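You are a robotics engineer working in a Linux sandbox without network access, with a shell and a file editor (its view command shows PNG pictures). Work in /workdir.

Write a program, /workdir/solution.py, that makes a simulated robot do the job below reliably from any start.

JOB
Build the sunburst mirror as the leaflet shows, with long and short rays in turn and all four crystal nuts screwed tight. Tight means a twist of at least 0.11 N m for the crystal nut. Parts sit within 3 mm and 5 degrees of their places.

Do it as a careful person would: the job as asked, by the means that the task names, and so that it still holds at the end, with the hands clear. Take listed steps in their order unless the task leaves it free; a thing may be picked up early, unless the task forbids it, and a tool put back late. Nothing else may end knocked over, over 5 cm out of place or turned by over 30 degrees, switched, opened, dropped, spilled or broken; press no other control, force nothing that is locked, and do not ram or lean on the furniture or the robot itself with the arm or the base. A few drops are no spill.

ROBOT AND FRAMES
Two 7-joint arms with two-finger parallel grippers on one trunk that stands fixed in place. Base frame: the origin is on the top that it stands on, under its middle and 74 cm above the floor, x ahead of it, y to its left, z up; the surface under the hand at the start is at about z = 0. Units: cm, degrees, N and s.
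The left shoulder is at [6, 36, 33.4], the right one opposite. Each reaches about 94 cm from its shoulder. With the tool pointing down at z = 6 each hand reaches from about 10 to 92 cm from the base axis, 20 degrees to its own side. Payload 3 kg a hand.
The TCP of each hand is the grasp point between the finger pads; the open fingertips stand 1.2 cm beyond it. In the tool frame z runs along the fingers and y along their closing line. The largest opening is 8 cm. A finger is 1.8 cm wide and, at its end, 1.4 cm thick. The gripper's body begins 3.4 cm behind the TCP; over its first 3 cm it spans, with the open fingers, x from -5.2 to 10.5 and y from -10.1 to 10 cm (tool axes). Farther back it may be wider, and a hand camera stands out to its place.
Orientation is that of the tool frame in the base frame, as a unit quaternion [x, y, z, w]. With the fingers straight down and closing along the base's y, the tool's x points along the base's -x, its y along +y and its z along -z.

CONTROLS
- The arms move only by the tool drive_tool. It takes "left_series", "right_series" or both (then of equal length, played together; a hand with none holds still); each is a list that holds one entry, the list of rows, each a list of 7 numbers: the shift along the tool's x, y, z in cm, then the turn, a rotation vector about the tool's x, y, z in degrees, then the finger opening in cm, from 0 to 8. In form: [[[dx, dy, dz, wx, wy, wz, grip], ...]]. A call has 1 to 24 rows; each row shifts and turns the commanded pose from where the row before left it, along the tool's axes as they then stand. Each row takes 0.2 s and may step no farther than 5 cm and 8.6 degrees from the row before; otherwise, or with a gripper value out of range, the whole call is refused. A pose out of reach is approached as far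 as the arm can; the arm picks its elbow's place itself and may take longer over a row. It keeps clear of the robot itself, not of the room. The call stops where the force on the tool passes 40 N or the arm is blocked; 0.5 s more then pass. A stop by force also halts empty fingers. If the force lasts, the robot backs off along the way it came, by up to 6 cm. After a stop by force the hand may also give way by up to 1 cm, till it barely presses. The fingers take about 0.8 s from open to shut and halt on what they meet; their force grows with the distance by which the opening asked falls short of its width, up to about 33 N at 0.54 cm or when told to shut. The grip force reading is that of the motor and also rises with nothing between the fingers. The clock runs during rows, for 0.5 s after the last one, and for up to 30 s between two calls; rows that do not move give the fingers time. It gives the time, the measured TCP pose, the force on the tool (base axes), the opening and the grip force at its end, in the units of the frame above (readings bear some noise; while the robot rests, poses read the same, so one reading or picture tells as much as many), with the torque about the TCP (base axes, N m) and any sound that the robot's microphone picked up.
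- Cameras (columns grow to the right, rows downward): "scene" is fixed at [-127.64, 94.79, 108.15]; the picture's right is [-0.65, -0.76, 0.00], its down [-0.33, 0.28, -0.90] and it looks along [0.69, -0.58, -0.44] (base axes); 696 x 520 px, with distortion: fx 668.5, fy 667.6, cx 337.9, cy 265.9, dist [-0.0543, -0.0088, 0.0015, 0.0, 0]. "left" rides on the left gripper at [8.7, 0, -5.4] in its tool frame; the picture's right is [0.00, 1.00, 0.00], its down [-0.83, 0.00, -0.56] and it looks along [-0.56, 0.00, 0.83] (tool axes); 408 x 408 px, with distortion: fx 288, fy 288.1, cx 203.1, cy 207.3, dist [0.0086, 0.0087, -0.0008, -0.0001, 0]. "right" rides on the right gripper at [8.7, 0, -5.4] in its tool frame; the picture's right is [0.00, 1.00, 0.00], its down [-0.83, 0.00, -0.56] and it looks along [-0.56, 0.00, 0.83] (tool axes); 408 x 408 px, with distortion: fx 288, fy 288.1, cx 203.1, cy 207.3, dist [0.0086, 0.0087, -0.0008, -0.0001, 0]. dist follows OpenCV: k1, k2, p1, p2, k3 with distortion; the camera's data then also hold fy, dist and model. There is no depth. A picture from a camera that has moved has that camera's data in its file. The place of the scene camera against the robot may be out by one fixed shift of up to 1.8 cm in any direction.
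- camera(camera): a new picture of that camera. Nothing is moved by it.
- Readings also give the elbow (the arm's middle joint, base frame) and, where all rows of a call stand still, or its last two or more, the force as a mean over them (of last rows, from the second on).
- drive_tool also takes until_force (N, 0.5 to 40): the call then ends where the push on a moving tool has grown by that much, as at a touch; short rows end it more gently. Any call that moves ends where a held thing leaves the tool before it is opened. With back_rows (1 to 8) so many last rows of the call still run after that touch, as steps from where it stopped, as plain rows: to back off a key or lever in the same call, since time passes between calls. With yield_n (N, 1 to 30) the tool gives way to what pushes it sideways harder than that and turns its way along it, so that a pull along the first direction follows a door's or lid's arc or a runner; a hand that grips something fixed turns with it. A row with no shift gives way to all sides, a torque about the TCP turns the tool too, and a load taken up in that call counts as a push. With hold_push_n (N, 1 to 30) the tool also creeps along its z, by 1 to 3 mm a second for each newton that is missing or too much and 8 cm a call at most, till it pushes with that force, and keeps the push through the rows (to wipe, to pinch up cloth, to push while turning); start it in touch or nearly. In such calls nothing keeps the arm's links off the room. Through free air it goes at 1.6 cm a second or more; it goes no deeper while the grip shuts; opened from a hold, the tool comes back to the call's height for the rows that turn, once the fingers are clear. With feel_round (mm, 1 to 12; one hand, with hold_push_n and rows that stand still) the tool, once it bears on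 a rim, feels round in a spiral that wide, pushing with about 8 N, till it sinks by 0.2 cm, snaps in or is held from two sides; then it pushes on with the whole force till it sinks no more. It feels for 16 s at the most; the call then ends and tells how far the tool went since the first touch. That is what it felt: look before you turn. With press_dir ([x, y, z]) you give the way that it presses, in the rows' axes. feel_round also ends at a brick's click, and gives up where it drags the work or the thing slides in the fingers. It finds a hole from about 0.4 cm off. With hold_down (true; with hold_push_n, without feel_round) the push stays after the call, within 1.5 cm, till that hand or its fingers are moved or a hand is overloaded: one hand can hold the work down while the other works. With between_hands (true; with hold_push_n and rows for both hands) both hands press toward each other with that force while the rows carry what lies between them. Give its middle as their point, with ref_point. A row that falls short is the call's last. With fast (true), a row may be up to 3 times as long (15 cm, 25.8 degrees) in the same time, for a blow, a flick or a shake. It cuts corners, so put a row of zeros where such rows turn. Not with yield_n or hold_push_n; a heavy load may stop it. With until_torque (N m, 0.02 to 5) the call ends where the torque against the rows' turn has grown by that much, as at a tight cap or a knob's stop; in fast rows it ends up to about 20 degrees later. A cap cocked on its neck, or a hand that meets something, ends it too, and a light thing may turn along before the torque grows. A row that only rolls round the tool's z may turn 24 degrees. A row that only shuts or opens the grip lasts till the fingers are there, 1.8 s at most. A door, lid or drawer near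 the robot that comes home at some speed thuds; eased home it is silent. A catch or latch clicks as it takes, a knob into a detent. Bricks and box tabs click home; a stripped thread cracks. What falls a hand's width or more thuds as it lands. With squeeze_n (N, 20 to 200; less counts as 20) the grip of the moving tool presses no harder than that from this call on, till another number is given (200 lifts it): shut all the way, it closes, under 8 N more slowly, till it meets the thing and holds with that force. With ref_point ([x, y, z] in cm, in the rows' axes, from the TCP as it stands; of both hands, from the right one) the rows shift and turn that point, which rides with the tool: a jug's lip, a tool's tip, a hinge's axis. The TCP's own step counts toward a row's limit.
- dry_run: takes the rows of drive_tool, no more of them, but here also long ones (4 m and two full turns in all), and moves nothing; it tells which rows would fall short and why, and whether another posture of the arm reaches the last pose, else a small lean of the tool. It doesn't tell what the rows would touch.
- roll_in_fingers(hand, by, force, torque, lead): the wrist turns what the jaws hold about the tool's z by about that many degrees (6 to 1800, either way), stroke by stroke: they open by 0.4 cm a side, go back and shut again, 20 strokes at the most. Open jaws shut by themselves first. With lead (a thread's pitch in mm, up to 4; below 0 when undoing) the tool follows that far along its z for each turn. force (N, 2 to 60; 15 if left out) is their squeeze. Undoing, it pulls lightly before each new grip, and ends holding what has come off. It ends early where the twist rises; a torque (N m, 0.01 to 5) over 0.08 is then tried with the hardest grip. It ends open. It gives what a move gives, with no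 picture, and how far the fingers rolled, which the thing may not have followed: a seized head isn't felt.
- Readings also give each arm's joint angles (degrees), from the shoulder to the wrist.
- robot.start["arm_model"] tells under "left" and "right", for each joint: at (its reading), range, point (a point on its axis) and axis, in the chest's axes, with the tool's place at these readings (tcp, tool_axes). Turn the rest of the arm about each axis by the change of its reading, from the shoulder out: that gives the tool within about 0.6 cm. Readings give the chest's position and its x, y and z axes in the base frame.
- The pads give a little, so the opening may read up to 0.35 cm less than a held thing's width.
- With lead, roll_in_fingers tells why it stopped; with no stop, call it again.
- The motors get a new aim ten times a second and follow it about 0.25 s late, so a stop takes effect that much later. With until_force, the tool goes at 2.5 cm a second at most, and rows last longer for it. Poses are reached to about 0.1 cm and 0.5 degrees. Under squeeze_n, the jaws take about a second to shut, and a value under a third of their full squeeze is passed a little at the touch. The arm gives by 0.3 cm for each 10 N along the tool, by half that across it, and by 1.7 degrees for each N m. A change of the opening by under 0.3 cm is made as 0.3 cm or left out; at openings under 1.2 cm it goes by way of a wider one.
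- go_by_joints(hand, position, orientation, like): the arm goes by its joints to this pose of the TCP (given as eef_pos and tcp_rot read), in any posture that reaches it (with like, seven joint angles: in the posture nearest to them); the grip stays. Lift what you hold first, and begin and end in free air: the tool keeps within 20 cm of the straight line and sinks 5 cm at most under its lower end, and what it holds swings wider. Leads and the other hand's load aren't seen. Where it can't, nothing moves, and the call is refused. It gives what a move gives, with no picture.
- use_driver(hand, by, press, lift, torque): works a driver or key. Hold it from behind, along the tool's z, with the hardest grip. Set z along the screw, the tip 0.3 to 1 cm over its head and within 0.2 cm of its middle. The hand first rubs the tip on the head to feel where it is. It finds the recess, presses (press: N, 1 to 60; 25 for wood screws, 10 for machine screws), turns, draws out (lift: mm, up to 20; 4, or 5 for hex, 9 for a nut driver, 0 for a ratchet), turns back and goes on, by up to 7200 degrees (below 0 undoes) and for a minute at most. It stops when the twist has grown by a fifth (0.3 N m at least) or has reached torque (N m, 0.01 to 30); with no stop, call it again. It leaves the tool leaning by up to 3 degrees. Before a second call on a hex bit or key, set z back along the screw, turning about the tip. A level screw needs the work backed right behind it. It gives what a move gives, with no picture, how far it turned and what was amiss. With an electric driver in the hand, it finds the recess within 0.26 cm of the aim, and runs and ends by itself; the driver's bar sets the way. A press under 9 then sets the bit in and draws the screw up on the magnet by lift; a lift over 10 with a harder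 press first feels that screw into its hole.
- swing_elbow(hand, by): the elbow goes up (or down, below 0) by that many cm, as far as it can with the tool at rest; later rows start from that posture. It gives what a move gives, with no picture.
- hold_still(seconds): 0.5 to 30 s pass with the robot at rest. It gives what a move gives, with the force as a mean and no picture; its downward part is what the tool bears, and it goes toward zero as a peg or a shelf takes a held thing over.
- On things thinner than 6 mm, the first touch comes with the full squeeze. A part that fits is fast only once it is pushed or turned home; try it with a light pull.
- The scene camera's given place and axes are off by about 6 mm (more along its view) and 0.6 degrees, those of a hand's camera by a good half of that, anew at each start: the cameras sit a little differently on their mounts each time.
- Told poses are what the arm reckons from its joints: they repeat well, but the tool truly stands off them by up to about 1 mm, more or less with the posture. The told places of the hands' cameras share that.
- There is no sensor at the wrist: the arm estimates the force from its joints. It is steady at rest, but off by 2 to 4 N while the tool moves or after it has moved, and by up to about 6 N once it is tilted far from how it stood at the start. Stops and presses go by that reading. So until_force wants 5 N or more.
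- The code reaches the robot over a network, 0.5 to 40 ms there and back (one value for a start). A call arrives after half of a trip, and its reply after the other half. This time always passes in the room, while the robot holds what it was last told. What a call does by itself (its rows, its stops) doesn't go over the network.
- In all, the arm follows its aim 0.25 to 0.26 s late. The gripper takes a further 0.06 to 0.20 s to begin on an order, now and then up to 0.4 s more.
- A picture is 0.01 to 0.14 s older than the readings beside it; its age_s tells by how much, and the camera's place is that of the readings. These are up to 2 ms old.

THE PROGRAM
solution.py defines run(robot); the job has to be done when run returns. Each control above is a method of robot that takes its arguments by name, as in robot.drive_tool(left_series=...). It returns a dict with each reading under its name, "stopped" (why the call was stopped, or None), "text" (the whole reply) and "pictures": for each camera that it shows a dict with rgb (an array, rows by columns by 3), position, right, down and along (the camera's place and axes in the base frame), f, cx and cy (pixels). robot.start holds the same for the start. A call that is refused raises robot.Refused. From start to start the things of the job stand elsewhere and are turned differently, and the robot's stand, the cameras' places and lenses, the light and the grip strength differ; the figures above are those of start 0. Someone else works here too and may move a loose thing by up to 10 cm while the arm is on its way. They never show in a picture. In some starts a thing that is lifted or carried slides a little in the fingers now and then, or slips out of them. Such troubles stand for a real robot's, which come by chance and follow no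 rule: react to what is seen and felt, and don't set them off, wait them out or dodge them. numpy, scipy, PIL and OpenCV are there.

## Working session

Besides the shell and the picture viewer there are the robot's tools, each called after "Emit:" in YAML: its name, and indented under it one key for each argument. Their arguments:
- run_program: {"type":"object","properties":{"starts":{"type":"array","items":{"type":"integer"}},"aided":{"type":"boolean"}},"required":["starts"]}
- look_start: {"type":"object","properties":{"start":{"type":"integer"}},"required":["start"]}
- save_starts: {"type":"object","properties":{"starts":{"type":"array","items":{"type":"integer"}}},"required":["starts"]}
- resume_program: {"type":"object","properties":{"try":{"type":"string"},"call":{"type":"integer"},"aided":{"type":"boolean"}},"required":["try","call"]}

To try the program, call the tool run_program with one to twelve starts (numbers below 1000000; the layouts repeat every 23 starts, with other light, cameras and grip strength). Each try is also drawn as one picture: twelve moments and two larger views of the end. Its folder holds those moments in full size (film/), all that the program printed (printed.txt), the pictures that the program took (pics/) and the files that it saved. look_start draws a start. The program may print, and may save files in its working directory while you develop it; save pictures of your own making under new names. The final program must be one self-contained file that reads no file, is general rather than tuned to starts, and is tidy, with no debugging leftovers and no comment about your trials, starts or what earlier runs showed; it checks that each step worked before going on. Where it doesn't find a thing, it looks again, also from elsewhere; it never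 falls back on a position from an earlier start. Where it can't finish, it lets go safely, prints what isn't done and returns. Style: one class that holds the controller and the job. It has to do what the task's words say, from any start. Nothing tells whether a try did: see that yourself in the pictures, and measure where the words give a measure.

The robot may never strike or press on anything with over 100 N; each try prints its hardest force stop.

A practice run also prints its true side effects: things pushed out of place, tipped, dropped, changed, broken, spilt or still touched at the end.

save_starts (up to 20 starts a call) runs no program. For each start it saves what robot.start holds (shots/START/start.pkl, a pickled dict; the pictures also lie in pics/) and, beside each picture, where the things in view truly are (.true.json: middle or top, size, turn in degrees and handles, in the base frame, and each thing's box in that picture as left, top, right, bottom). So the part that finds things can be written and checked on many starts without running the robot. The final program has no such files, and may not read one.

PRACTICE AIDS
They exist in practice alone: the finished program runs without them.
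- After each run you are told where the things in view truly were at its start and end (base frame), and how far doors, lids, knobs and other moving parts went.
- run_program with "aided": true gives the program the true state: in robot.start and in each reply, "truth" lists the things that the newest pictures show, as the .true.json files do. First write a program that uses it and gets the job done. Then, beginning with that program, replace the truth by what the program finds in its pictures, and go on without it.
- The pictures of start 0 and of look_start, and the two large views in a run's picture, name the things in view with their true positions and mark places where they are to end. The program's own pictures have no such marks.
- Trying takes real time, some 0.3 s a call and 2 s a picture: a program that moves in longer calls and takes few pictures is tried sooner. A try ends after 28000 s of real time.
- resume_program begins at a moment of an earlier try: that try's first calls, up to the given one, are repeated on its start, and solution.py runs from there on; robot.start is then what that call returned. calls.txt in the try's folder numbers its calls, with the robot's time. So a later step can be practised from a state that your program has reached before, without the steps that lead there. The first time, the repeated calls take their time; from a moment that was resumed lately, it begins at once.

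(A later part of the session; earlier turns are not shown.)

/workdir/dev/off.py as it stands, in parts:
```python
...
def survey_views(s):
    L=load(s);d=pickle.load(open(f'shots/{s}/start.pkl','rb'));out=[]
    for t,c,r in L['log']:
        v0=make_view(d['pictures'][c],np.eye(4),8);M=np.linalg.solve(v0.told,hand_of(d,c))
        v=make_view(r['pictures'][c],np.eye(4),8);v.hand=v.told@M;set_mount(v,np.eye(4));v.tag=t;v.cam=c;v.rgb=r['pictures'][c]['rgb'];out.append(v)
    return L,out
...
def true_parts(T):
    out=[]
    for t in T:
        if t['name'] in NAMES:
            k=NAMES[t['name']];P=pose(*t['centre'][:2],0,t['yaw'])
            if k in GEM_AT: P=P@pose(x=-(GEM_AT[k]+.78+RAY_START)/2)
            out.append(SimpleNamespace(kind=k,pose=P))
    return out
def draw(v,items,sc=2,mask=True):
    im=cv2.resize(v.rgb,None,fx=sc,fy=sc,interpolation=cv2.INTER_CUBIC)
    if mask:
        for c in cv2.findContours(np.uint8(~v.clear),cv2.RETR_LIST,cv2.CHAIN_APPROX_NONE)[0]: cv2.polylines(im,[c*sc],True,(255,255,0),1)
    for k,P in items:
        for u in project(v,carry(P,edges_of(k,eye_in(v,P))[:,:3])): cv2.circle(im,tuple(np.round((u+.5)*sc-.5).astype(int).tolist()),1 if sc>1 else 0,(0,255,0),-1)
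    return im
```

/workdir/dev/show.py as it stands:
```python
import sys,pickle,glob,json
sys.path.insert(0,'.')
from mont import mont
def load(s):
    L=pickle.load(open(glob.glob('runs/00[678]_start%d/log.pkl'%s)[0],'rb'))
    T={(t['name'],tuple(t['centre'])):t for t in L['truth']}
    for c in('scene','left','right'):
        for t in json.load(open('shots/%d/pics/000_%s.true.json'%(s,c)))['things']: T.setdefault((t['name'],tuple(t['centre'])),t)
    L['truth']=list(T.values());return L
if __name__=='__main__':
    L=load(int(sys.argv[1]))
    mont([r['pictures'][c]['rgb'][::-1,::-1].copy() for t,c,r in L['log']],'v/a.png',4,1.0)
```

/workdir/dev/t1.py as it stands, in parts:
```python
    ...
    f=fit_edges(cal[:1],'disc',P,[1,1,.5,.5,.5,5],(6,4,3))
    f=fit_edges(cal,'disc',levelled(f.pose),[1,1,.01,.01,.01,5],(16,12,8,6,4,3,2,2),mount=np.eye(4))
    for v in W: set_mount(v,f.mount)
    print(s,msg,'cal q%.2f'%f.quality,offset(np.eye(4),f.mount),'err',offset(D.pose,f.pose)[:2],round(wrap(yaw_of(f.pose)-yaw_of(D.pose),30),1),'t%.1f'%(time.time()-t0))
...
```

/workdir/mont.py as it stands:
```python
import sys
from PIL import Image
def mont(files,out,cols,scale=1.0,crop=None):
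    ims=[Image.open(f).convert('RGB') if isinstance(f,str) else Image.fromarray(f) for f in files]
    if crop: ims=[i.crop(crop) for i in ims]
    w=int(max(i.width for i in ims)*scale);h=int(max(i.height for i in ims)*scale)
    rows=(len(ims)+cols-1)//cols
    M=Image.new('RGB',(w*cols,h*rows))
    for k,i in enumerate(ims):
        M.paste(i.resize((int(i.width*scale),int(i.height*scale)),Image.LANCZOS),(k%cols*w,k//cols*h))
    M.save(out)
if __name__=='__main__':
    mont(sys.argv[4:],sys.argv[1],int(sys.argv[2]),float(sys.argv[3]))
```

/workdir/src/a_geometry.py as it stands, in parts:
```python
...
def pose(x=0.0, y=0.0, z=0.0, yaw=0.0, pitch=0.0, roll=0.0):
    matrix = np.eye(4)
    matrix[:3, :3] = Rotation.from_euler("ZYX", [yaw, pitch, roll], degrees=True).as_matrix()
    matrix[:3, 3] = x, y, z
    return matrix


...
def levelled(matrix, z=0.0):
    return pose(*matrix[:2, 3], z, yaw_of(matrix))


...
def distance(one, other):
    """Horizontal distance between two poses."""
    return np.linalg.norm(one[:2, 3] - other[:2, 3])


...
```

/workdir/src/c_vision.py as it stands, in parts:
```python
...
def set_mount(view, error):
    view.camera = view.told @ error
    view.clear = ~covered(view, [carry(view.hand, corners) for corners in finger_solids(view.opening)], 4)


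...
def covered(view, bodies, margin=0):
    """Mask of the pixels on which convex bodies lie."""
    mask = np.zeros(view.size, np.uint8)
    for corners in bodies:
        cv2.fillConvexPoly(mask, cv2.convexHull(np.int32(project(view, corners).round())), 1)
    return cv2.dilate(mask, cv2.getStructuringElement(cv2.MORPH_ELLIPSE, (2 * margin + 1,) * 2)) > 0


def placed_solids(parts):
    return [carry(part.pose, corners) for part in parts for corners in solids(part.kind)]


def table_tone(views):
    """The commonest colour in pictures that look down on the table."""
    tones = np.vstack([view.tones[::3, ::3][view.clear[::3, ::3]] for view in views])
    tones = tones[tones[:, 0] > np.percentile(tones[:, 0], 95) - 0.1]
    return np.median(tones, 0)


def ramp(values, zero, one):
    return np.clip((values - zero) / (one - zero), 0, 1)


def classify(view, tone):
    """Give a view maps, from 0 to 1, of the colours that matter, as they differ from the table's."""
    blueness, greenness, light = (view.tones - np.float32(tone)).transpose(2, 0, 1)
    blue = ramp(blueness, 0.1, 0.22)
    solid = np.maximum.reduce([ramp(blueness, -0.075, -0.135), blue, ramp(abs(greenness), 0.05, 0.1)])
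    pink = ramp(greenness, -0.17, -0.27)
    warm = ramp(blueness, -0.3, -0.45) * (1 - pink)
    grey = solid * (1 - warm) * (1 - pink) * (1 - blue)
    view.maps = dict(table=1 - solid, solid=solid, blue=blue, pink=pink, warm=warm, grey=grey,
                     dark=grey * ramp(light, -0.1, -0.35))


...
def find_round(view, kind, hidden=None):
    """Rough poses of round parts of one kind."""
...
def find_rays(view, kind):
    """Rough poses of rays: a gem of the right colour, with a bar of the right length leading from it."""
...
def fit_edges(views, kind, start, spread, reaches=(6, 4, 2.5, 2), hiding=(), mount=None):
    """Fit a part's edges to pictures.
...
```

```bash
cd /workdir && python - <<'E'
import re
s=open('src/c_vision.py').read()
s=s.replace('''    blueness, greenness, light = (view.tones - np.float32(tone)).transpose(2, 0, 1)
    blue = ramp(blueness, 0.1, 0.22)
    solid = np.maximum.reduce([ramp(blueness, -0.075, -0.135), blue, ramp(abs(greenness), 0.05, 0.1)])
''','''    blueness, greenness, light = (view.tones - np.float32(tone)).transpose(2, 0, 1)
    blue = ramp(blueness, 0.1, 0.22)
    solid = np.maximum.reduce([ramp(blueness, -0.075, -0.135), blue, ramp(abs(greenness), 0.05, 0.1)])
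    if (solid < 0.2).mean() > 0.05:
        light = light - np.median(light[solid < 0.2])
''')
open('src/c_vision.py','w').write(s)
s=open('dev/t1.py').read()
s=s.replace("    f=fit_edges(cal,'disc',levelled(f.pose),[1,1,.01,.01,.01,5],(16,12,8,6,4,3,2,2),mount=np.eye(4))\n","    f.mount=np.eye(4)\n    for n in(1,2,3,4,4): f=fit_edges(cal[:n],'disc',levelled(f.pose),[1,1,.01,.01,.01,5],(12,8,6,4,3,2,2),mount=f.mount)\n")
open('dev/t1.py','w').write(s)
E
python dev/t1.py $(seq 0 22) | sed 's/.*cal/cal/' | awk '{print NR-1,$0}'
cat > dev/t2.py <<'E'
exec(open('dev/off.py').read())
for s in map(int,sys.argv[1:]):
    L,V=survey_views(s);TP=true_parts(L['truth']);t0=time.time();M,DP=pickle.load(open('v/cal%d.pkl'%s,'rb'))
    W=[v for v in V if v.cam==L['hand'] and v.tag in('survey','far')];tone=table_tone(W[:6]);ims=[];F=[]
    for i,v in enumerate(W):
        set_mount(v,M);classify(v,tone);P=[]
        for k in('disc','mirror','bezel'): P+=[SimpleNamespace(kind=k,pose=p) for p in find_round(v,k)]
        for k in GEM_AT: P+=[SimpleNamespace(kind=k,pose=p) for p in find_rays(v,k)]
        hid=covered(v,placed_solids(P),1)
        P+=[SimpleNamespace(kind='nut',pose=p) for p in find_round(v,'nut',hid)]
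        for p in P: p.view=i
        F+=P;ims.append(draw(v,[(p.kind,p.pose) for p in P],1))
    msg='';used=set();errs={}
    for t in TP:
        m=[(j,f) for j,f in enumerate(F) if f.kind==t.kind and distance(f.pose,t.pose)<1.3]
        used|={j for j,f in m}
        if not m: msg+=' MISS %s%s'%(t.kind,t.pose[:2,3])
        errs.setdefault(t.kind,[]).extend(distance(f.pose,t.pose) for j,f in m)
    ex=[f for j,f in enumerate(F) if j not in used];G=[]
    for f in ex:
        for g in G:
            if g[0].kind==f.kind and distance(g[0].pose,f.pose)<1.3: g.append(f);break
        else: G.append([f])
    print(s,msg,' '.join('%s%d:%.2f'%(k[:2],len(e),max(e,default=0)) for k,e in errs.items()),'|',' '.join('%s(%.0f,%.0f)v%s'%(g[0].kind[:2],*g[0].pose[:2,3],''.join(str(f.view) for f in g)) for g in G),'t%.1f'%(time.time()-t0))
    mont(ims,'v/a.png',4)
E
python dev/t2.py $(seq 22 -1 0)
```

```text
0 cal q1.00 [ 0.26  0.09 -0.49 -0.01 -0.01 -0.13] err [0.06 0.05] -0.3 t1.0
1 cal q0.99 [-0.06 -0.04  0.17 -0.18 -0.12  0.22] err [ 0.06 -0.01] -0.5 t0.9
2 cal q0.99 [-0.07  0.28  0.44 -0.58  0.08 -0.27] err [-0.03 -0.12] 0.3 t0.9
3 cal q1.00 [-0.14 -0.16  0.18  0.04  0.02 -1.08] err [0.05 0.07] 1.0 t0.9
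4 cal q0.82 [-0.26  0.42 -0.04  0.16  0.16  1.9 ] err [ 0.24 -0.07] -1.6 t0.9
5 cal q0.98 [ 0.13  0.29  0.22 -0.21  0.16 -0.11] err [-0.01 -0.06] 0.1 t0.9
6 cal q0.97 [-0.07  0.2   0.08 -0.15  0.09 -0.04] err [ 0.02 -0.01] -0.1 t0.9
7 cal q0.99 [ 0.2   0.03 -0.63  0.2  -0.14 -0.22] err [-0.05  0.02] 0.1 t0.9
8 cal q1.00 [ 0.33 -0.02 -0.15  0.13 -0.37  0.45] err [0.   0.03] -0.6 t0.9
9 cal q0.99 [-0.2   0.21  0.77 -0.06  0.07 -0.37] err [0.06 0.05] 0.5 t0.9
10 cal q0.99 [ 0.26 -0.01 -0.06 -0.24  0.03  0.17] err [0.05 0.02] -0.5 t0.9
11 cal q0.99 [-0.06 -0.65  0.03 -0.2  -0.17  0.48] err [-0.02  0.01] -0.1 t0.9
12 cal q0.99 [-0.03 -0.38 -0.01  0.1   0.44 -0.92] err [-0.02  0.  ] 0.1 t0.9
13 cal q1.00 [-0.04  0.03 -0.6   0.22  0.07 -0.71] err [0.02 0.05] 0.7 t0.9
14 cal q1.00 [ 0.35 -0.07 -0.04 -0.1   0.01 -0.23] err [-0.03  0.01] -0.1 t0.9
15 cal q0.96 [ 0.06  0.31 -0.14 -0.46 -0.46 -0.32] err [-0.06  0.04] 0.4 t0.9
16 cal q1.00 [-0.   -0.07 -0.42 -0.1  -0.03  0.25] err [-0.02  0.01] -0.2 t0.9
17 cal q0.99 [-0.1  -0.06  0.33  0.12  0.09  0.13] err [0.1  0.06] 0.4 t0.9
18 cal q0.99 [-0.27 -0.09  0.39 -0.02  0.3   0.05] err [-0.01  0.04] -0.3 t0.9
19 cal q0.99 [-0.35 -0.    0.4  -0.26 -0.16  1.24] err [0.01 0.02] -1.2 t0.9
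20 cal q1.00 [-0.07 -0.04  0.43 -0.    0.46 -0.52] err [0.02 0.05] 1.3 t0.9
21 cal q0.99 [-0.37  0.32 -0.34 -0.4  -0.03  0.  ] err [ 0.   -0.04] -0.5 t0.9
22 cal q0.99 [-0.32  0.19  0.18 -0.2   0.08 -0.92] err [0.03 0.  ] 0.9 t0.9
22  di3:0.56 lo20:0.84 sh22:0.72 mi3:0.57 be3:0.47 nu9:0.84 | nu(15,-69)v01 nu(12,-101)v0 nu(15,-62)v0 nu(15,-59)v0 nu(10,-101)v0 nu(15,-65)v0 nu(15,-61)v0 nu(8,-101)v0 nu(14,-100)v0 nu(15,-57)v0 nu(27,-61)v1 nu(48,-56)v1289 nu(49,-45)v1 nu(28,-55)v1 nu(27,-62)v1 lo(72,-48)v2 lo(75,-39)v3 nu(16,-12)v3 nu(42,-52)v3 nu(16,-9)v3 nu(33,-54)v3 nu(33,-52)v3 nu(52,-16)v367 nu(5,-1)v4 nu(2,-5)v45 nu(51,-26)v4 nu(27,7)v4 nu(28,9)v4 nu(3,-3)v5 nu(-3,-4)v5 nu(9,29)v5 nu(-12,-1)v5 nu(6,25)v5 nu(-7,-2)v5 nu(23,30)v6 nu(30,28)v6 nu(29,31)v6 nu(52,-19)v6 nu(47,25)v6 nu(64,25)v6 nu(72,36)v6 nu(58,-15)v6 nu(73,-3)v6 nu(72,17)v6 nu(40,-31)v7 nu(39,-26)v7 nu(40,-29)v7 nu(39,-28)v7 nu(72,-76)v9 nu(50,-57)v9 nu(73,-95)v9 t5.4
21  di3:0.26 lo16:0.27 sh18:0.95 mi2:0.57 be4:0.29 nu1:0.26 | lo(19,105)v0 nu(19,99)v0 nu(18,86)v019 nu(30,98)v0 nu(23,86)v09 nu(32,97)v0 nu(35,97)v0 nu(31,86)v19 nu(30,84)v19 nu(46,41)v1 nu(46,54)v1289 nu(48,86)v1 nu(48,80)v189 nu(59,53)v1 nu(55,80)v1 nu(37,95)v1 nu(36,88)v19 nu(19,88)v1 nu(38,88)v1 lo(76,31)v2 lo(74,34)v2 lo(75,26)v3 lo(76,27)v3 nu(20,33)v34 nu(18,36)v3 nu(45,14)v3467 nu(32,39)v4 nu(32,41)v4 nu(46,31)v4 nu(1,5)v45 nu(5,-1)v4 nu(27,40)v4 nu(20,-20)v4 nu(27,38)v4 mi(-12,-11)v5 nu(21,-13)v56 nu(20,-22)v56 nu(11,-24)v5 nu(3,3)v5 nu(31,-3)v5 nu(10,-29)v5 nu(-3,4)v5 nu(-0,-5)v5 nu(-2,-5)v5 nu(11,-22)v5 nu(-7,-6)v5 nu(-10,-0)v5 nu(-0,5)v5 nu(4,-4)v5 nu(7,-26)v5 nu(54,-45)v6 nu(36,16)v67 nu(26,9)v6 nu(50,-45)v6 nu(53,-45)v6 nu(56,-45)v6 nu(58,-45)v6 nu(62,12)v6 nu(73,-36)v6 nu(73,4)v6 nu(61,-45)v6 nu(73,-14)v6 nu(36,18)v7 mi(39,107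)v9 nu(47,53)v9 nu(49,55)v9 nu(62,80)v9 nu(73,76)v9 nu(41,100)v9 nu(60,80)v9 nu(28,104)v9 t5.1
20  di3:0.31 lo18:0.78 sh22:0.68 mi2:0.86 be3:0.40 nu3:0.66 | nu(29,89)v0 nu(30,91)v09 nu(18,91)v019 nu(35,94)v01 nu(22,91)v09 nu(47,85)v19 nu(26,35)v1 nu(37,93)v199 nu(52,45)v238 nu(14,64)v2 nu(24,67)v2 nu(31,51)v3 nu(33,7)v3 nu(31,54)v3 nu(23,8)v3 nu(23,6)v3 nu(33,4)v3 nu(36,51)v3 nu(35,48)v3 nu(36,53)v3 nu(38,1)v3 nu(17,-6)v456 nu(23,-8)v456 nu(60,3)v4 nu(50,9)v4 nu(6,-0)v4 nu(2,4)v45 nu(27,39)v4 nu(50,14)v4 nu(58,3)v4 nu(51,27)v4 nu(50,5)v46 mi(-11,17)v5 mi(-12,-10)v5 nu(27,-20)v56 nu(4,3)v5 nu(10,-29)v5 nu(-2,4)v5 nu(-11,-1)v5 nu(-1,-5)v5 nu(-3,-5)v5 nu(7,-25)v5 nu(31,-41)v6 nu(50,20)v6 nu(73,-35)v6 nu(68,-40)v6 nu(73,-16)v6 nu(39,27)v7 nu(37,18)v7 nu(39,25)v7 nu(38,20)v7 nu(70,44)v8 nu(53,84)v8 mi(38,111)v9 nu(30,89)v9 nu(23,114)v9 nu(73,78)v9 nu(41,104)v9 nu(28,107)v9 nu(29,105)v9 t5.0
19  di3:0.47 lo19:0.83 sh21:0.69 mi3:0.68 be2:0.45 nu12:1.27 | nu(10,-101)v0 nu(8,-101)v0 nu(6,-100)v0 nu(27,-56)v1 nu(51,-47)v1 nu(27,-58)v1 nu(52,-55)v128 nu(27,-54)v1 nu(27,-52)v13 mi(41,-73)v2 nu(30,-71)v2 lo(74,-23)v3 lo(75,-34)v3 lo(72,-25)v3 nu(33,-13)v3 nu(24,-54)v3 nu(33,-9)v3 nu(33,-11)v3 nu(47,-15)v3467 nu(5,0)v4 nu(2,-4)v45 nu(48,-29)v4 mi(-11,-17)v5 nu(3,-3)v5 nu(-12,1)v5 nu(-3,-3)v5 nu(10,29)v5 nu(40,-5)v5 nu(30,5)v5 nu(33,5)v5 nu(-3,3)v5 nu(28,6)v5 nu(7,26)v5 nu(30,29)v6 nu(30,32)v6 nu(48,25)v6 nu(65,25)v6 nu(63,-12)v6 nu(73,35)v6 nu(47,-22)v6 nu(72,-5)v6 nu(73,18)v6 nu(61,-11)v6 lo(62,-25)v8 nu(73,-96)v9 nu(17,-100)v9 t4.8
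18  di3:0.20 lo19:1.03 sh19:0.42 mi3:0.33 be2:0.22 nu13:0.81 | nu(20,-75)v019 nu(26,-44)v0 nu(8,-101)v0 nu(14,-63)v0 nu(6,-101)v0 nu(12,-65)v0 nu(4,-101)v0 nu(15,-61)v0 nu(17,-58)v02 nu(10,-100)v0 nu(51,-46)v1 nu(52,-50)v1238 nu(54,-49)v1 nu(22,-53)v3 nu(11,-16)v3 nu(32,-53)v3 nu(39,2)v3 nu(41,1)v3 nu(47,-10)v3467 nu(36,-54)v3 nu(5,-0)v4 nu(2,-4)v45 nu(49,-28)v4 nu(49,-9)v4 nu(47,-11)v4 mi(-11,-7)v5 mi(-11,-18)v5 nu(4,-3)v5 nu(16,-11)v5 nu(16,-9)v5 nu(-3,-4)v5 nu(10,29)v5 nu(14,-15)v5 nu(35,4)v5 nu(-7,-2)v5 nu(23,-27)v5 nu(16,-14)v5 nu(7,25)v5 nu(-12,-1)v5 nu(14,-13)v5 nu(17,-8)v5 nu(-7,6)v5 sh(37,-15)v6 nu(24,30)v6 nu(30,29)v6 nu(37,-8)v6 nu(37,-10)v6 nu(65,25)v6 nu(48,25)v6 nu(37,-13)v6 nu(73,34)v6 nu(64,-7)v6 nu(30,31)v6 nu(48,-21)v6 nu(73,-4)v6 nu(37,-6)v6 nu(73,17)v6 nu(40,-33)v7 nu(40,-30)v7 nu(68,9)v7 lo(39,-52)v9 nu(73,-77)v9 nu(73,-95)v9 t4.7
17  di3:0.40 lo15:1.21 sh19:0.34 mi1:0.24 be4:0.34 nu1:0.46 | nu(29,80)v01 nu(22,44)v0 nu(19,81)v0 nu(28,96)v0 nu(23,81)v019 lo(19,82)v1 nu(30,29)v1 nu(28,48)v1 nu(27,46)v1 nu(27,42)v1 nu(48,75)v189 nu(30,81)v19 nu(48,84)v1 nu(58,75)v1 nu(27,41)v14 nu(28,44)v1 nu(36,84)v19 nu(19,86)v1 nu(38,83)v1 nu(50,43)v238 lo(75,35)v3 lo(70,21)v3 nu(43,-2)v3 nu(25,56)v3 nu(28,55)v3 nu(58,46)v3 nu(60,47)v3 nu(57,46)v3 nu(19,37)v3 nu(42,34)v4 nu(15,-9)v456 nu(18,-15)v456 nu(31,40)v4 nu(31,41)v4 nu(5,0)v4 nu(2,4)v45 nu(49,28)v4 nu(47,3)v46 mi(-12,-10)v5 nu(11,-20)v5 nu(32,-4)v5 nu(3,3)v5 nu(42,-3)v5 nu(42,-5)v5 nu(9,-29)v5 nu(5,-4)v5 nu(-3,4)v5 nu(-11,-0)v5 nu(-7,-6)v5 nu(41,-7)v5 nu(7,-25)v5 nu(-4,-4)v5 nu(5,-2)v5 nu(-1,2)v5 nu(-1,-5)v5 nu(27,9)v6 nu(37,17)v6 nu(49,21)v6 nu(73,-35)v6 nu(73,-16)v6 nu(35,13)v7 nu(37,22)v7 nu(38,20)v7 nu(68,43)v8 nu(66,75)v8 nu(34,60)v8 lo(20,115)v9 nu(24,105)v9 nu(65,75)v9 nu(22,110)v9 t4.7
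16  di4:0.52 lo17:0.30 sh19:0.21 mi2:1.18 be4:0.36 nu6:1.12 | lo(18,104)v0 nu(19,98)v0 nu(32,98)v0 nu(36,97)v01 nu(19,86)v019 nu(34,97)v0 nu(23,86)v09 nu(28,49)v1 nu(45,43)v1238 nu(28,46)v1 nu(28,44)v1 nu(48,43)v1 nu(48,80)v189 nu(38,95)v1 nu(48,85)v1 nu(45,41)v1 nu(29,30)v1 nu(33,30)v1 nu(27,43)v1 nu(54,80)v1 nu(28,50)v1 nu(36,89)v19 nu(38,88)v19 nu(43,-2)v3 nu(22,45)v3 nu(20,49)v3 nu(43,-4)v3 nu(46,9)v3 nu(18,-19)v46 nu(46,32)v4 nu(1,5)v45 nu(5,-0)v4 nu(47,2)v46 nu(17,-20)v5 nu(31,-3)v5 nu(3,3)v5 nu(31,-4)v5 nu(9,-29)v5 nu(5,-4)v5 nu(-11,-0)v5 nu(12,-20)v5 nu(-3,4)v5 nu(6,-25)v5 nu(16,-15)v6 nu(56,-45)v6 nu(41,20)v6 nu(29,10)v6 nu(50,-45)v6 nu(52,-45)v6 nu(58,-45)v6 nu(59,-45)v6 nu(44,-7)v6 nu(45,-5)v6 nu(72,-36)v6 nu(38,-6)v6 nu(46,23)v6 nu(72,-17)v6 nu(35,11)v7 nu(39,26)v7 nu(63,44)v8 mi(39,106)v9 nu(41,53)v9 nu(30,85)v9 nu(30,86)v9 nu(64,81)v9 nu(73,76)v9 nu(41,100)v9 nu(24,110)v9 nu(22,116)v9 t4.8
15  di3:0.34 lo17:0.37 sh22:0.34 mi3:0.21 be2:0.40 nu12:0.66 | lo(36,-54)v0 nu(24,-44)v0 nu(28,-43)v0 nu(26,-44)v0 nu(12,-101)v0 nu(10,-101)v0 nu(14,-101)v0 nu(9,-101)v0 di(25,-36)v1 nu(36,-64)v1 nu(28,-59)v1 nu(54,-49)v1 nu(28,-57)v1 nu(29,-55)v13 nu(45,-47)v1238 nu(35,-34)v1 nu(46,-42)v1 nu(27,-61)v1 nu(29,-53)v1 nu(26,-69)v2 lo(77,-42)v3 lo(74,-43)v3 nu(34,-50)v3 nu(34,-52)v3 nu(48,-30)v4 nu(5,0)v4 nu(2,-4)v45 nu(50,-16)v4 nu(31,14)v4 nu(20,16)v4 mi(-12,9)v5 nu(4,-3)v5 nu(10,30)v5 nu(-3,-3)v5 nu(18,-26)v5 nu(-7,5)v5 nu(-11,0)v5 nu(7,26)v5 nu(24,30)v6 nu(30,29)v6 nu(27,-9)v6 nu(30,32)v6 nu(50,-21)v6 nu(53,-7)v67 nu(48,25)v6 nu(65,25)v6 nu(73,36)v6 nu(73,-4)v6 nu(32,42)v6 nu(68,-7)v6 nu(73,16)v6 nu(62,-50)v8 nu(73,-77)v9 nu(73,-97)v9 nu(17,-101)v9 t4.8
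14  di4:0.86 lo15:0.28 sh24:0.57 mi3:0.39 be2:0.32 nu10:0.80 | nu(21,-78)v019 nu(11,-101)v0 nu(16,-64)v0 nu(9,-101)v0 nu(16,-66)v0 nu(22,-45)v0 nu(8,-101)v0 nu(14,-58)v0 nu(15,-62)v0 nu(13,-100)v0 nu(46,-62)v1289 nu(28,-59)v1 nu(28,-58)v1 nu(48,-43)v1 nu(28,-54)v1 nu(28,-61)v1 nu(18,-65)v2 nu(15,-59)v2 nu(33,-53)v3 nu(51,-21)v347 nu(16,-10)v3 nu(23,10)v4 nu(50,-26)v4 nu(55,-21)v4 nu(5,1)v4 nu(24,8)v4 nu(1,-5)v45 nu(25,6)v4 mi(-12,11)v5 nu(4,-3)v5 nu(22,-28)v5 nu(10,29)v5 nu(-3,-4)v5 nu(-11,-0)v5 nu(-7,6)v5 nu(7,25)v5 nu(23,31)v6 nu(30,29)v6 nu(48,25)v6 nu(30,31)v6 nu(65,25)v6 nu(73,35)v6 nu(35,17)v6 nu(36,16)v6 nu(73,-3)v6 nu(73,15)v6 nu(32,41)v6 nu(74,12)v7 nu(74,14)v7 nu(33,-59)v9 nu(47,-54)v9 nu(73,-76)v9 nu(59,-64)v9 nu(72,-98)v9 t4.6
13  di3:0.26 lo18:0.75 sh22:0.61 mi5:0.59 be2:0.27 nu10:0.90 | nu(15,-65)v012 nu(28,-42)v0 nu(30,-42)v0 nu(11,-101)v0 nu(9,-101)v0 nu(15,-59)v0 nu(8,-101)v0 nu(13,-100)v0 nu(16,-57)v0 nu(47,-61)v189 nu(48,-43)v1 nu(47,-59)v1 lo(10,-51)v2 nu(31,-18)v2 nu(33,-54)v3 nu(33,-50)v3 nu(23,-56)v3 nu(23,-54)v3 nu(51,-21)v3467 nu(20,-48)v3 nu(18,-8)v3 nu(50,-27)v4 nu(56,-21)v4 nu(5,1)v4 nu(1,-5)v45 mi(-12,10)v5 nu(4,-3)v5 nu(10,29)v5 nu(-3,-4)v5 nu(-7,5)v5 nu(-12,-0)v5 nu(6,25)v5 nu(38,5)v5 nu(-7,-2)v5 nu(23,30)v6 nu(30,28)v6 nu(30,31)v6 nu(48,25)v6 nu(24,32)v6 nu(32,16)v6 nu(65,25)v6 nu(31,13)v6 nu(73,35)v6 nu(20,-2)v6 nu(73,-4)v6 nu(32,42)v6 nu(73,17)v6 nu(38,-26)v7 nu(40,-35)v7 nu(41,-33)v7 nu(40,-27)v7 nu(41,-52)v9 nu(47,-53)v9 nu(73,-75)v9 nu(41,-54)v9 nu(59,-63)v9 nu(72,-97)v9 t4.7
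12  di3:0.29 lo21:0.64 sh22:0.64 mi2:0.65 be3:0.34 nu4:0.88 | nu(30,-76)v019 nu(23,-90)v09 nu(48,-62)v189 nu(48,-43)v1 nu(32,-20)v2 nu(31,-65)v29 nu(32,-18)v2 nu(30,-68)v289 nu(31,-67)v2 nu(49,-22)v2347 nu(22,-5)v3 nu(31,-2)v3 nu(49,-27)v4 nu(1,-5)v45 nu(5,0)v4 nu(55,-21)v4 nu(19,20)v456 mi(-11,-7)v5 mi(-12,11)v5 nu(4,-3)v5 nu(29,19)v5 nu(31,22)v56 nu(9,29)v5 nu(-3,-4)v5 nu(-7,-2)v5 nu(-7,5)v5 nu(7,25)v5 nu(35,23)v5 nu(22,21)v56 mi(32,38)v6 lo(37,-22)v6 nu(50,-21)v6 nu(23,32)v6 nu(32,-14)v6 nu(48,16)v6 nu(30,19)v6 nu(24,30)v6 nu(65,16)v6 nu(73,-3)v6 nu(73,17)v6 nu(36,-15)v6 nu(41,31)v6 nu(37,23)v6 nu(73,13)v7 nu(40,-41)v8 nu(37,-50)v8 nu(41,-43)v8 nu(48,-54)v9 nu(30,-70)v9 nu(69,-110)v9 nu(48,-83)v9 nu(72,-75)v9 nu(72,-97)v9 nu(72,-106)v9 nu(59,-63)v9 nu(21,-66)v9 nu(48,-84)v9 t5.0
11  di3:0.38 lo18:0.29 sh21:0.38 mi2:0.51 be3:0.32 nu4:0.56 | nu(24,-79)v019 nu(35,-76)v019 nu(47,-43)v1 nu(48,-53)v128 nu(57,-53)v1 nu(41,-25)v2 nu(22,-22)v2 nu(41,-21)v2 nu(22,-18)v2 nu(17,-65)v2 nu(41,-23)v2 nu(16,-62)v2 nu(22,-20)v2 nu(17,-63)v2 nu(33,-20)v2 nu(33,-23)v2 nu(27,-66)v2 lo(74,-25)v3 nu(44,-13)v3467 nu(13,-20)v3 nu(24,-5)v3 nu(2,-4)v45 nu(5,0)v4 nu(46,-31)v4 nu(20,20)v456 mi(-12,12)v5 mi(-11,-7)v5 nu(4,-3)v5 nu(29,19)v5 nu(-3,-4)v5 nu(9,29)v5 nu(31,21)v56 nu(-7,-2)v5 nu(-12,0)v5 nu(-7,6)v5 nu(23,21)v56 nu(6,25)v5 mi(33,38)v6 nu(30,19)v6 nu(24,31)v6 nu(48,15)v6 nu(61,-11)v6 nu(65,15)v6 nu(24,29)v6 nu(73,-4)v6 nu(73,18)v6 nu(37,23)v6 nu(39,23)v6 nu(41,33)v6 nu(35,-4)v7 nu(70,7)v7 nu(34,-6)v7 nu(74,13)v7 lo(56,-25)v8 nu(37,-47)v8 nu(37,-50)v8 nu(8,-79)v9 nu(39,-110)v9 nu(68,-111)v9 nu(73,-77)v9 nu(73,-97)v9 nu(72,-108)v9 t5.0
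10  di3:0.18 lo17:0.44 sh22:0.29 mi2:0.38 be4:0.26 nu9:1.17 | nu(28,-76)v019 nu(12,-64)v0 nu(15,-64)v0 nu(50,-65)v1 nu(45,-64)v1289 nu(49,-44)v1 lo(75,-44)v2 lo(78,-34)v2 nu(33,-22)v2 nu(33,-19)v2 nu(52,-24)v2347 nu(1,-5)v45 nu(5,1)v4 nu(51,-25)v4 nu(36,24)v4556 nu(19,20)v456 nu(37,22)v4 mi(-12,10)v5 nu(4,-3)v5 nu(29,19)v5 nu(30,21)v56 nu(10,29)v5 nu(-3,-4)v5 nu(-12,0)v5 nu(-7,5)v5 nu(-4,-2)v5 nu(6,25)v5 nu(23,21)v56 nu(-7,-2)v5 nu(24,31)v6 nu(42,-22)v6 nu(30,19)v6 nu(48,15)v6 nu(65,15)v6 nu(37,-18)v6 nu(24,30)v6 nu(73,-3)v6 nu(37,-16)v6 nu(40,29)v6 nu(34,32)v6 nu(73,16)v6 nu(36,30)v6 nu(32,32)v6 nu(43,-1)v7 nu(74,13)v7 nu(37,-49)v8 nu(39,-44)v8 nu(39,-47)v8 nu(32,-63)v9 nu(32,-66)v9 nu(32,-64)v9 nu(63,-67)v9 nu(47,-54)v9 nu(73,-76)v9 nu(73,-98)v9 nu(70,-110)v9 t5.0
9  di3:0.61 lo19:0.32 sh21:0.34 mi4:1.14 be3:0.34 nu3:0.35 | nu(8,-73)v01 nu(26,-80)v019 nu(33,-64)v01289 nu(11,-100)v0 nu(9,-101)v0 nu(7,-100)v0 nu(53,-51)v128 nu(52,-48)v1 nu(55,-51)v1 nu(30,-18)v2 lo(72,-28)v3 nu(42,-52)v3 nu(45,-11)v3467 nu(37,-52)v3 nu(5,-0)v4 nu(2,-5)v45 nu(49,-10)v4 nu(48,-28)v4 mi(-11,-7)v5 mi(-11,-17)v5 nu(4,-3)v5 nu(9,28)v5 nu(-3,-4)v5 nu(-7,-2)v5 nu(18,-26)v5 nu(-0,-5)v5 nu(6,25)v5 nu(-1,-3)v5 nu(-7,5)v5 nu(30,28)v6 nu(30,31)v6 nu(48,25)v6 nu(65,25)v6 nu(73,35)v6 nu(30,-11)v6 nu(62,-7)v6 nu(73,-3)v6 nu(47,-22)v6 nu(72,16)v6 nu(23,-6)v6 nu(36,-6)v7 nu(27,-66)v9 nu(72,-95)v9 nu(17,-101)v9 t5.1
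8  di3:0.33 lo18:0.42 sh18:0.39 mi4:0.72 be3:0.95 nu8:0.57 | nu(18,-66)v012 nu(13,-62)v0 nu(10,-101)v0 nu(14,-60)v0 nu(9,-101)v0 nu(16,-57)v0 nu(15,-58)v0 nu(7,-101)v0 nu(5,-100)v0 nu(17,-55)v0 nu(49,-44)v1238 nu(28,-60)v1 nu(27,-53)v1 nu(29,-61)v1 lo(75,-42)v3 nu(43,-11)v3 nu(16,-12)v3 nu(44,-7)v3 nu(16,-8)v3 nu(43,-9)v3 nu(32,-53)v3 nu(32,-11)v3 nu(32,-8)v3 nu(22,-55)v3 nu(28,-55)v3 nu(49,-11)v4 nu(49,-28)v4 nu(1,-4)v45 nu(5,1)v4 nu(48,-4)v467 nu(48,-14)v4 mi(-12,11)v5 mi(-12,-6)v5 nu(3,-3)v5 nu(10,29)v5 nu(-3,-4)v5 nu(-7,-2)v5 nu(-11,-1)v5 nu(-7,6)v5 nu(7,25)v5 nu(-1,-2)v5 nu(24,31)v6 nu(30,29)v6 nu(30,32)v6 nu(48,25)v6 nu(49,-21)v6 nu(65,25)v6 nu(35,-10)v6 nu(73,35)v6 nu(73,15)v6 nu(33,41)v6 nu(43,-46)v7 nu(40,-31)v7 nu(37,-22)v7 nu(40,-29)v7 nu(44,-44)v7 nu(39,-23)v7 nu(37,-8)v7 nu(67,-44)v8 nu(32,-59)v9 nu(29,-63)v9 nu(73,-77)v9 nu(72,-99)v9 nu(17,-100)v9 t5.1
7  di3:0.26 lo21:0.68 sh22:0.48 mi4:1.07 be2:0.21 nu9:1.04 | nu(18,-72)v019 nu(16,-61)v0 nu(14,-100)v0 nu(10,-101)v0 nu(17,-63)v0 nu(17,-65)v0 nu(12,-101)v0 nu(16,-59)v0 nu(9,-100)v0 nu(52,-53)v128 nu(51,-45)v1 nu(59,-53)v1 nu(22,-53)v3 nu(38,2)v3 nu(32,-50)v3 nu(32,-53)v3 nu(22,-55)v3 nu(36,1)v3 nu(51,-12)v367 nu(28,-54)v3 nu(52,-26)v4 nu(5,1)v4 nu(1,-5)v45 nu(51,-17)v4 nu(4,-3)v5 nu(10,29)v5 nu(-3,-4)v5 nu(31,4)v5 nu(-11,0)v5 nu(29,7)v5 nu(7,25)v5 nu(-7,5)v5 nu(33,3)v5 nu(32,15)v5 nu(29,8)v5 nu(29,12)v5 nu(29,10)v5 nu(-7,-2)v5 nu(34,3)v5 nu(30,28)v6 nu(24,30)v6 nu(24,32)v6 nu(30,31)v6 nu(48,25)v6 nu(65,25)v6 nu(52,-19)v6 nu(64,-11)v6 nu(73,35)v6 nu(73,-4)v6 nu(33,41)v6 nu(73,16)v6 nu(37,-22)v7 nu(40,-33)v7 nu(73,12)v7 nu(27,-62)v9 nu(73,-75)v9 t5.2
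6  di3:0.31 lo16:0.38 sh19:0.39 mi3:0.43 be2:0.30 nu8:0.53 | nu(24,-77)v019 nu(13,-101)v0 nu(12,-101)v0 nu(16,-59)v0 nu(16,-57)v0 nu(10,-101)v0 nu(16,-61)v0 nu(26,-44)v0 nu(15,-100)v0 nu(17,-63)v0 di(24,-35)v1 nu(44,-55)v1289 nu(45,-41)v1 nu(34,-33)v1 lo(65,-32)v2 nu(35,-50)v2 lo(69,-40)v3 lo(75,-28)v33 lo(76,-35)v3 nu(43,3)v3 nu(45,4)v3 nu(40,-49)v3 nu(40,-52)v3 nu(32,-55)v3 nu(27,-55)v3 nu(41,3)v3 nu(47,-15)v3467 nu(36,-53)v3 nu(16,-11)v35 nu(46,-30)v4 nu(5,0)v4 nu(2,-5)v45 nu(3,-3)v5 nu(15,-8)v5 nu(10,29)v5 nu(-3,-4)v5 nu(18,-13)v5 nu(-12,-0)v5 nu(17,-27)v5 nu(38,4)v5 nu(40,-3)v5 nu(6,25)v5 nu(-7,5)v5 nu(14,-7)v5 nu(24,30)v6 nu(30,28)v6 nu(28,-9)v6 nu(30,31)v6 nu(38,-16)v6 nu(37,-8)v6 nu(65,25)v6 nu(47,-23)v6 nu(48,25)v6 nu(37,-10)v6 nu(73,35)v6 nu(36,-7)v6 nu(28,-8)v6 nu(73,-3)v6 nu(59,-14)v6 nu(31,42)v6 nu(73,16)v6 nu(39,-55)v9 nu(50,-56)v9 nu(73,-76)v9 nu(72,-96)v9 nu(17,-101)v9 t5.2
5  di3:0.23 lo21:0.70 sh22:0.49 mi5:0.42 be3:0.25 nu12:0.62 | nu(15,-101)v0 nu(11,-101)v0 nu(13,-101)v0 nu(16,-100)v0 nu(56,-68)v1 nu(62,-69)v1 nu(47,-42)v1 nu(50,-64)v1 nu(63,-69)v1 nu(55,-68)v1 nu(49,-57)v1 nu(50,-67)v189 nu(46,-27)v2347 nu(31,-53)v3 nu(32,-50)v3 nu(1,-5)v45 nu(5,1)v4 nu(50,-26)v4 nu(46,-29)v4 mi(-12,10)v5 nu(3,-3)v5 nu(-3,-4)v5 nu(10,29)v5 nu(-12,-0)v5 nu(7,25)v5 nu(24,30)v6 nu(31,28)v6 nu(30,31)v6 nu(48,25)v6 nu(24,32)v6 nu(65,25)v6 nu(73,35)v6 nu(73,-3)v6 nu(73,16)v6 nu(32,42)v6 nu(40,-28)v7 nu(39,-27)v7 nu(40,-30)v7 nu(64,-25)v7 nu(49,-55)v9 nu(43,-52)v9 nu(73,-76)v9 nu(62,-67)v9 nu(72,-97)v9 t5.4
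4  di4:1.14 lo19:1.04 sh20:0.99 mi3:0.85 be3:1.01 nu11:1.03 | nu(21,-45)v0 nu(30,-44)v0 nu(11,-101)v0 nu(14,-56)v0 nu(12,-59)v0 nu(9,-101)v0 nu(7,-101)v0 nu(22,-46)v0 nu(11,-61)v0 nu(5,-100)v0 nu(13,-101)v0 nu(63,-67)v1 nu(51,-65)v1 nu(29,-61)v1 nu(28,-55)v1 nu(28,-59)v1 nu(44,-63)v1289 nu(47,-43)v1 nu(50,-64)v1 nu(29,-63)v19 lo(70,-60)v2 lo(74,-31)v2 lo(73,-48)v2 lo(75,-30)v2 lo(78,-37)v2 nu(26,-21)v2 nu(26,-18)v2 nu(35,-18)v2 nu(36,-21)v2 nu(51,-23)v2347 nu(41,-53)v3 nu(32,-53)v3 nu(49,-28)v4 nu(1,-4)v45 nu(54,-23)v4 nu(5,1)v4 nu(30,6)v4 nu(30,8)v4 mi(-11,-6)v5 nu(4,-2)v5 nu(16,-12)v5 nu(17,-27)v5 nu(-3,-3)v5 nu(11,29)v5 nu(13,-17)v5 nu(-11,-0)v5 nu(18,-10)v5 nu(7,25)v5 nu(-1,-2)v5 nu(-7,6)v5 nu(24,31)v6 nu(31,29)v6 nu(49,25)v6 nu(30,32)v6 nu(74,34)v6 nu(65,24)v6 nu(72,-5)v6 nu(73,17)v6 nu(38,-6)v7 nu(62,-78)v8 nu(30,-65)v9 nu(31,-101)v9 nu(47,-52)v9 nu(34,-101)v9 nu(62,-66)v9 nu(73,-77)v9 nu(30,-66)v9 nu(17,-100)v9 nu(73,-95)v9 t5.4
3  di3:0.45 lo20:1.25 sh20:0.85 mi2:0.71 be4:0.47 nu9:1.23 | nu(33,-75)v019 nu(46,-60)v1289 nu(48,-44)v1 nu(48,-61)v1 nu(18,-65)v2 nu(40,-23)v2 nu(33,-20)v2 nu(41,-21)v2 nu(32,-18)v2 nu(32,-54)v3 nu(53,-20)v347 nu(17,-14)v4 nu(52,-25)v4 nu(5,-0)v4 nu(2,-5)v45 nu(57,-20)v4 nu(36,22)v456 mi(-12,10)v5 mi(-10,-7)v5 nu(4,-3)v5 nu(28,-30)v5 nu(29,19)v5 nu(30,22)v56 nu(32,-29)v5 nu(-3,-4)v5 nu(9,28)v5 nu(29,-29)v5 nu(-12,-1)v5 nu(-7,-3)v5 nu(18,21)v5 nu(-7,5)v5 nu(22,21)v5 nu(6,25)v5 nu(23,30)v6 nu(30,19)v6 nu(48,15)v6 nu(24,20)v6 nu(65,16)v6 nu(24,28)v6 nu(73,-3)v6 nu(73,17)v6 nu(38,23)v6 lo(70,-52)v7 nu(38,-4)v7 nu(38,-46)v8 nu(40,-41)v8 nu(40,-42)v8 nu(39,-45)v8 nu(17,-70)v9 nu(58,-63)v9 nu(47,-54)v9 nu(69,-110)v9 nu(73,-107)v9 nu(73,-76)v9 nu(30,-60)v9 nu(73,-96)v9 nu(56,-63)v9 nu(22,-110)v9 t5.2
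2  di3:0.46 lo20:0.51 sh20:0.37 mi3:0.29 be2:0.41 nu11:0.69 | nu(14,-101)v0 nu(23,-45)v0 nu(30,-44)v0 nu(24,-45)v0 nu(11,-101)v0 nu(28,-45)v0 nu(36,-62)v0 nu(9,-100)v0 di(26,-36)v1 nu(48,-63)v189 nu(45,-42)v1 nu(47,-60)v1 nu(50,-64)v1 mi(38,-72)v2 lo(72,-56)v2 lo(71,-54)v2 nu(44,-23)v2347 nu(41,-53)v3 nu(30,-54)v3 nu(48,-14)v3 nu(49,-10)v3 nu(49,-12)v3 nu(16,-12)v3 nu(5,0)v4 nu(2,-4)v4 nu(25,5)v4 nu(45,-31)v4 nu(28,5)v4 nu(56,-21)v4 nu(20,12)v4 mi(-11,-17)v5 nu(3,-3)v5 nu(20,-27)v5 nu(-3,-3)v5 nu(10,29)v5 nu(-12,0)v5 nu(-7,-2)v5 nu(24,30)v6 nu(30,29)v6 nu(30,32)v6 nu(44,-22)v6 nu(49,-21)v6 nu(48,25)v6 nu(65,25)v6 nu(33,14)v6 nu(73,37)v6 nu(33,16)v6 nu(73,-3)v6 nu(47,-21)v6 nu(73,16)v6 nu(47,-54)v9 nu(73,-77)v9 nu(57,-63)v9 nu(73,-95)v9 t5.2
1  di3:0.14 lo20:0.36 sh22:0.39 mi3:0.33 be3:0.36 nu11:0.60 | nu(21,-68)v0129 nu(13,-100)v0 nu(10,-100)v0 nu(12,-65)v0 nu(35,-71)v0 nu(8,-100)v0 nu(45,-55)v1289 nu(46,-42)v1 lo(64,-33)v2 lo(76,-32)v3 nu(22,-8)v3 nu(33,-53)v3 nu(33,-50)v3 nu(22,-6)v3 nu(48,-14)v3467 nu(15,-12)v3 nu(47,-30)v4 nu(2,-5)v45 nu(5,0)v4 mi(-11,-7)v5 mi(-11,-18)v5 mi(-12,10)v5 nu(4,-3)v5 nu(10,29)v5 nu(-3,-4)v5 nu(-7,-2)v5 nu(-7,5)v5 nu(-4,3)v5 nu(-11,-1)v5 nu(24,31)v6 nu(30,28)v6 nu(30,31)v6 nu(48,-23)v6 nu(48,25)v6 nu(18,-1)v6 nu(59,-14)v6 nu(65,25)v6 nu(73,-4)v6 nu(72,35)v6 nu(72,17)v6 nu(32,42)v6 nu(37,-9)v7 nu(45,-53)v9 nu(49,-56)v9 nu(73,-77)v9 nu(72,-96)v9 nu(17,-100)v9 t5.2
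0  di3:0.37 lo20:0.35 sh22:0.36 mi2:0.09 be3:0.17 nu9:0.31 | nu(22,-83)v09 nu(15,-64)v0 nu(15,-61)v0 nu(15,-60)v0 nu(15,-58)v0 nu(53,-68)v189 nu(61,-69)v1 nu(55,-69)v1 nu(62,-70)v1 nu(49,-43)v1 nu(26,-60)v1 nu(35,-73)v1 nu(26,-62)v1 nu(59,-69)v1 nu(50,-55)v1 lo(77,-39)v2 lo(77,-43)v2 lo(74,-36)v2 lo(73,-46)v2 nu(24,-21)v2 nu(24,-17)v2 nu(24,-19)v2 nu(47,-29)v23447 nu(28,-20)v2 nu(37,-21)v2 nu(23,-5)v3 nu(50,-27)v4 nu(1,-5)v45 nu(5,1)v4 nu(36,24)v456 nu(19,20)v456 nu(37,22)v4 mi(-12,11)v5 mi(-11,-7)v5 lo(36,-23)v5 nu(4,-3)v5 nu(29,19)v5 nu(31,21)v56 nu(10,29)v5 nu(-3,-4)v5 nu(-7,-2)v5 nu(7,25)v5 nu(-7,6)v5 nu(23,21)v56 mi(33,38)v6 nu(30,19)v6 nu(23,32)v6 nu(48,15)v6 nu(65,15)v6 nu(24,30)v6 nu(36,29)v6 nu(38,-16)v6 nu(73,-4)v6 nu(38,-14)v6 nu(73,15)v6 nu(38,-18)v6 nu(38,23)v6 nu(64,-25)v7 nu(73,14)v7 nu(43,-34)v8 nu(38,-46)v8 nu(37,-50)v8 nu(38,-48)v8 nu(51,-56)v9 nu(63,-67)v9 nu(70,-110)v9 nu(73,-76)v9 nu(73,-108)v9 nu(21,-110)v9 t5.2
```

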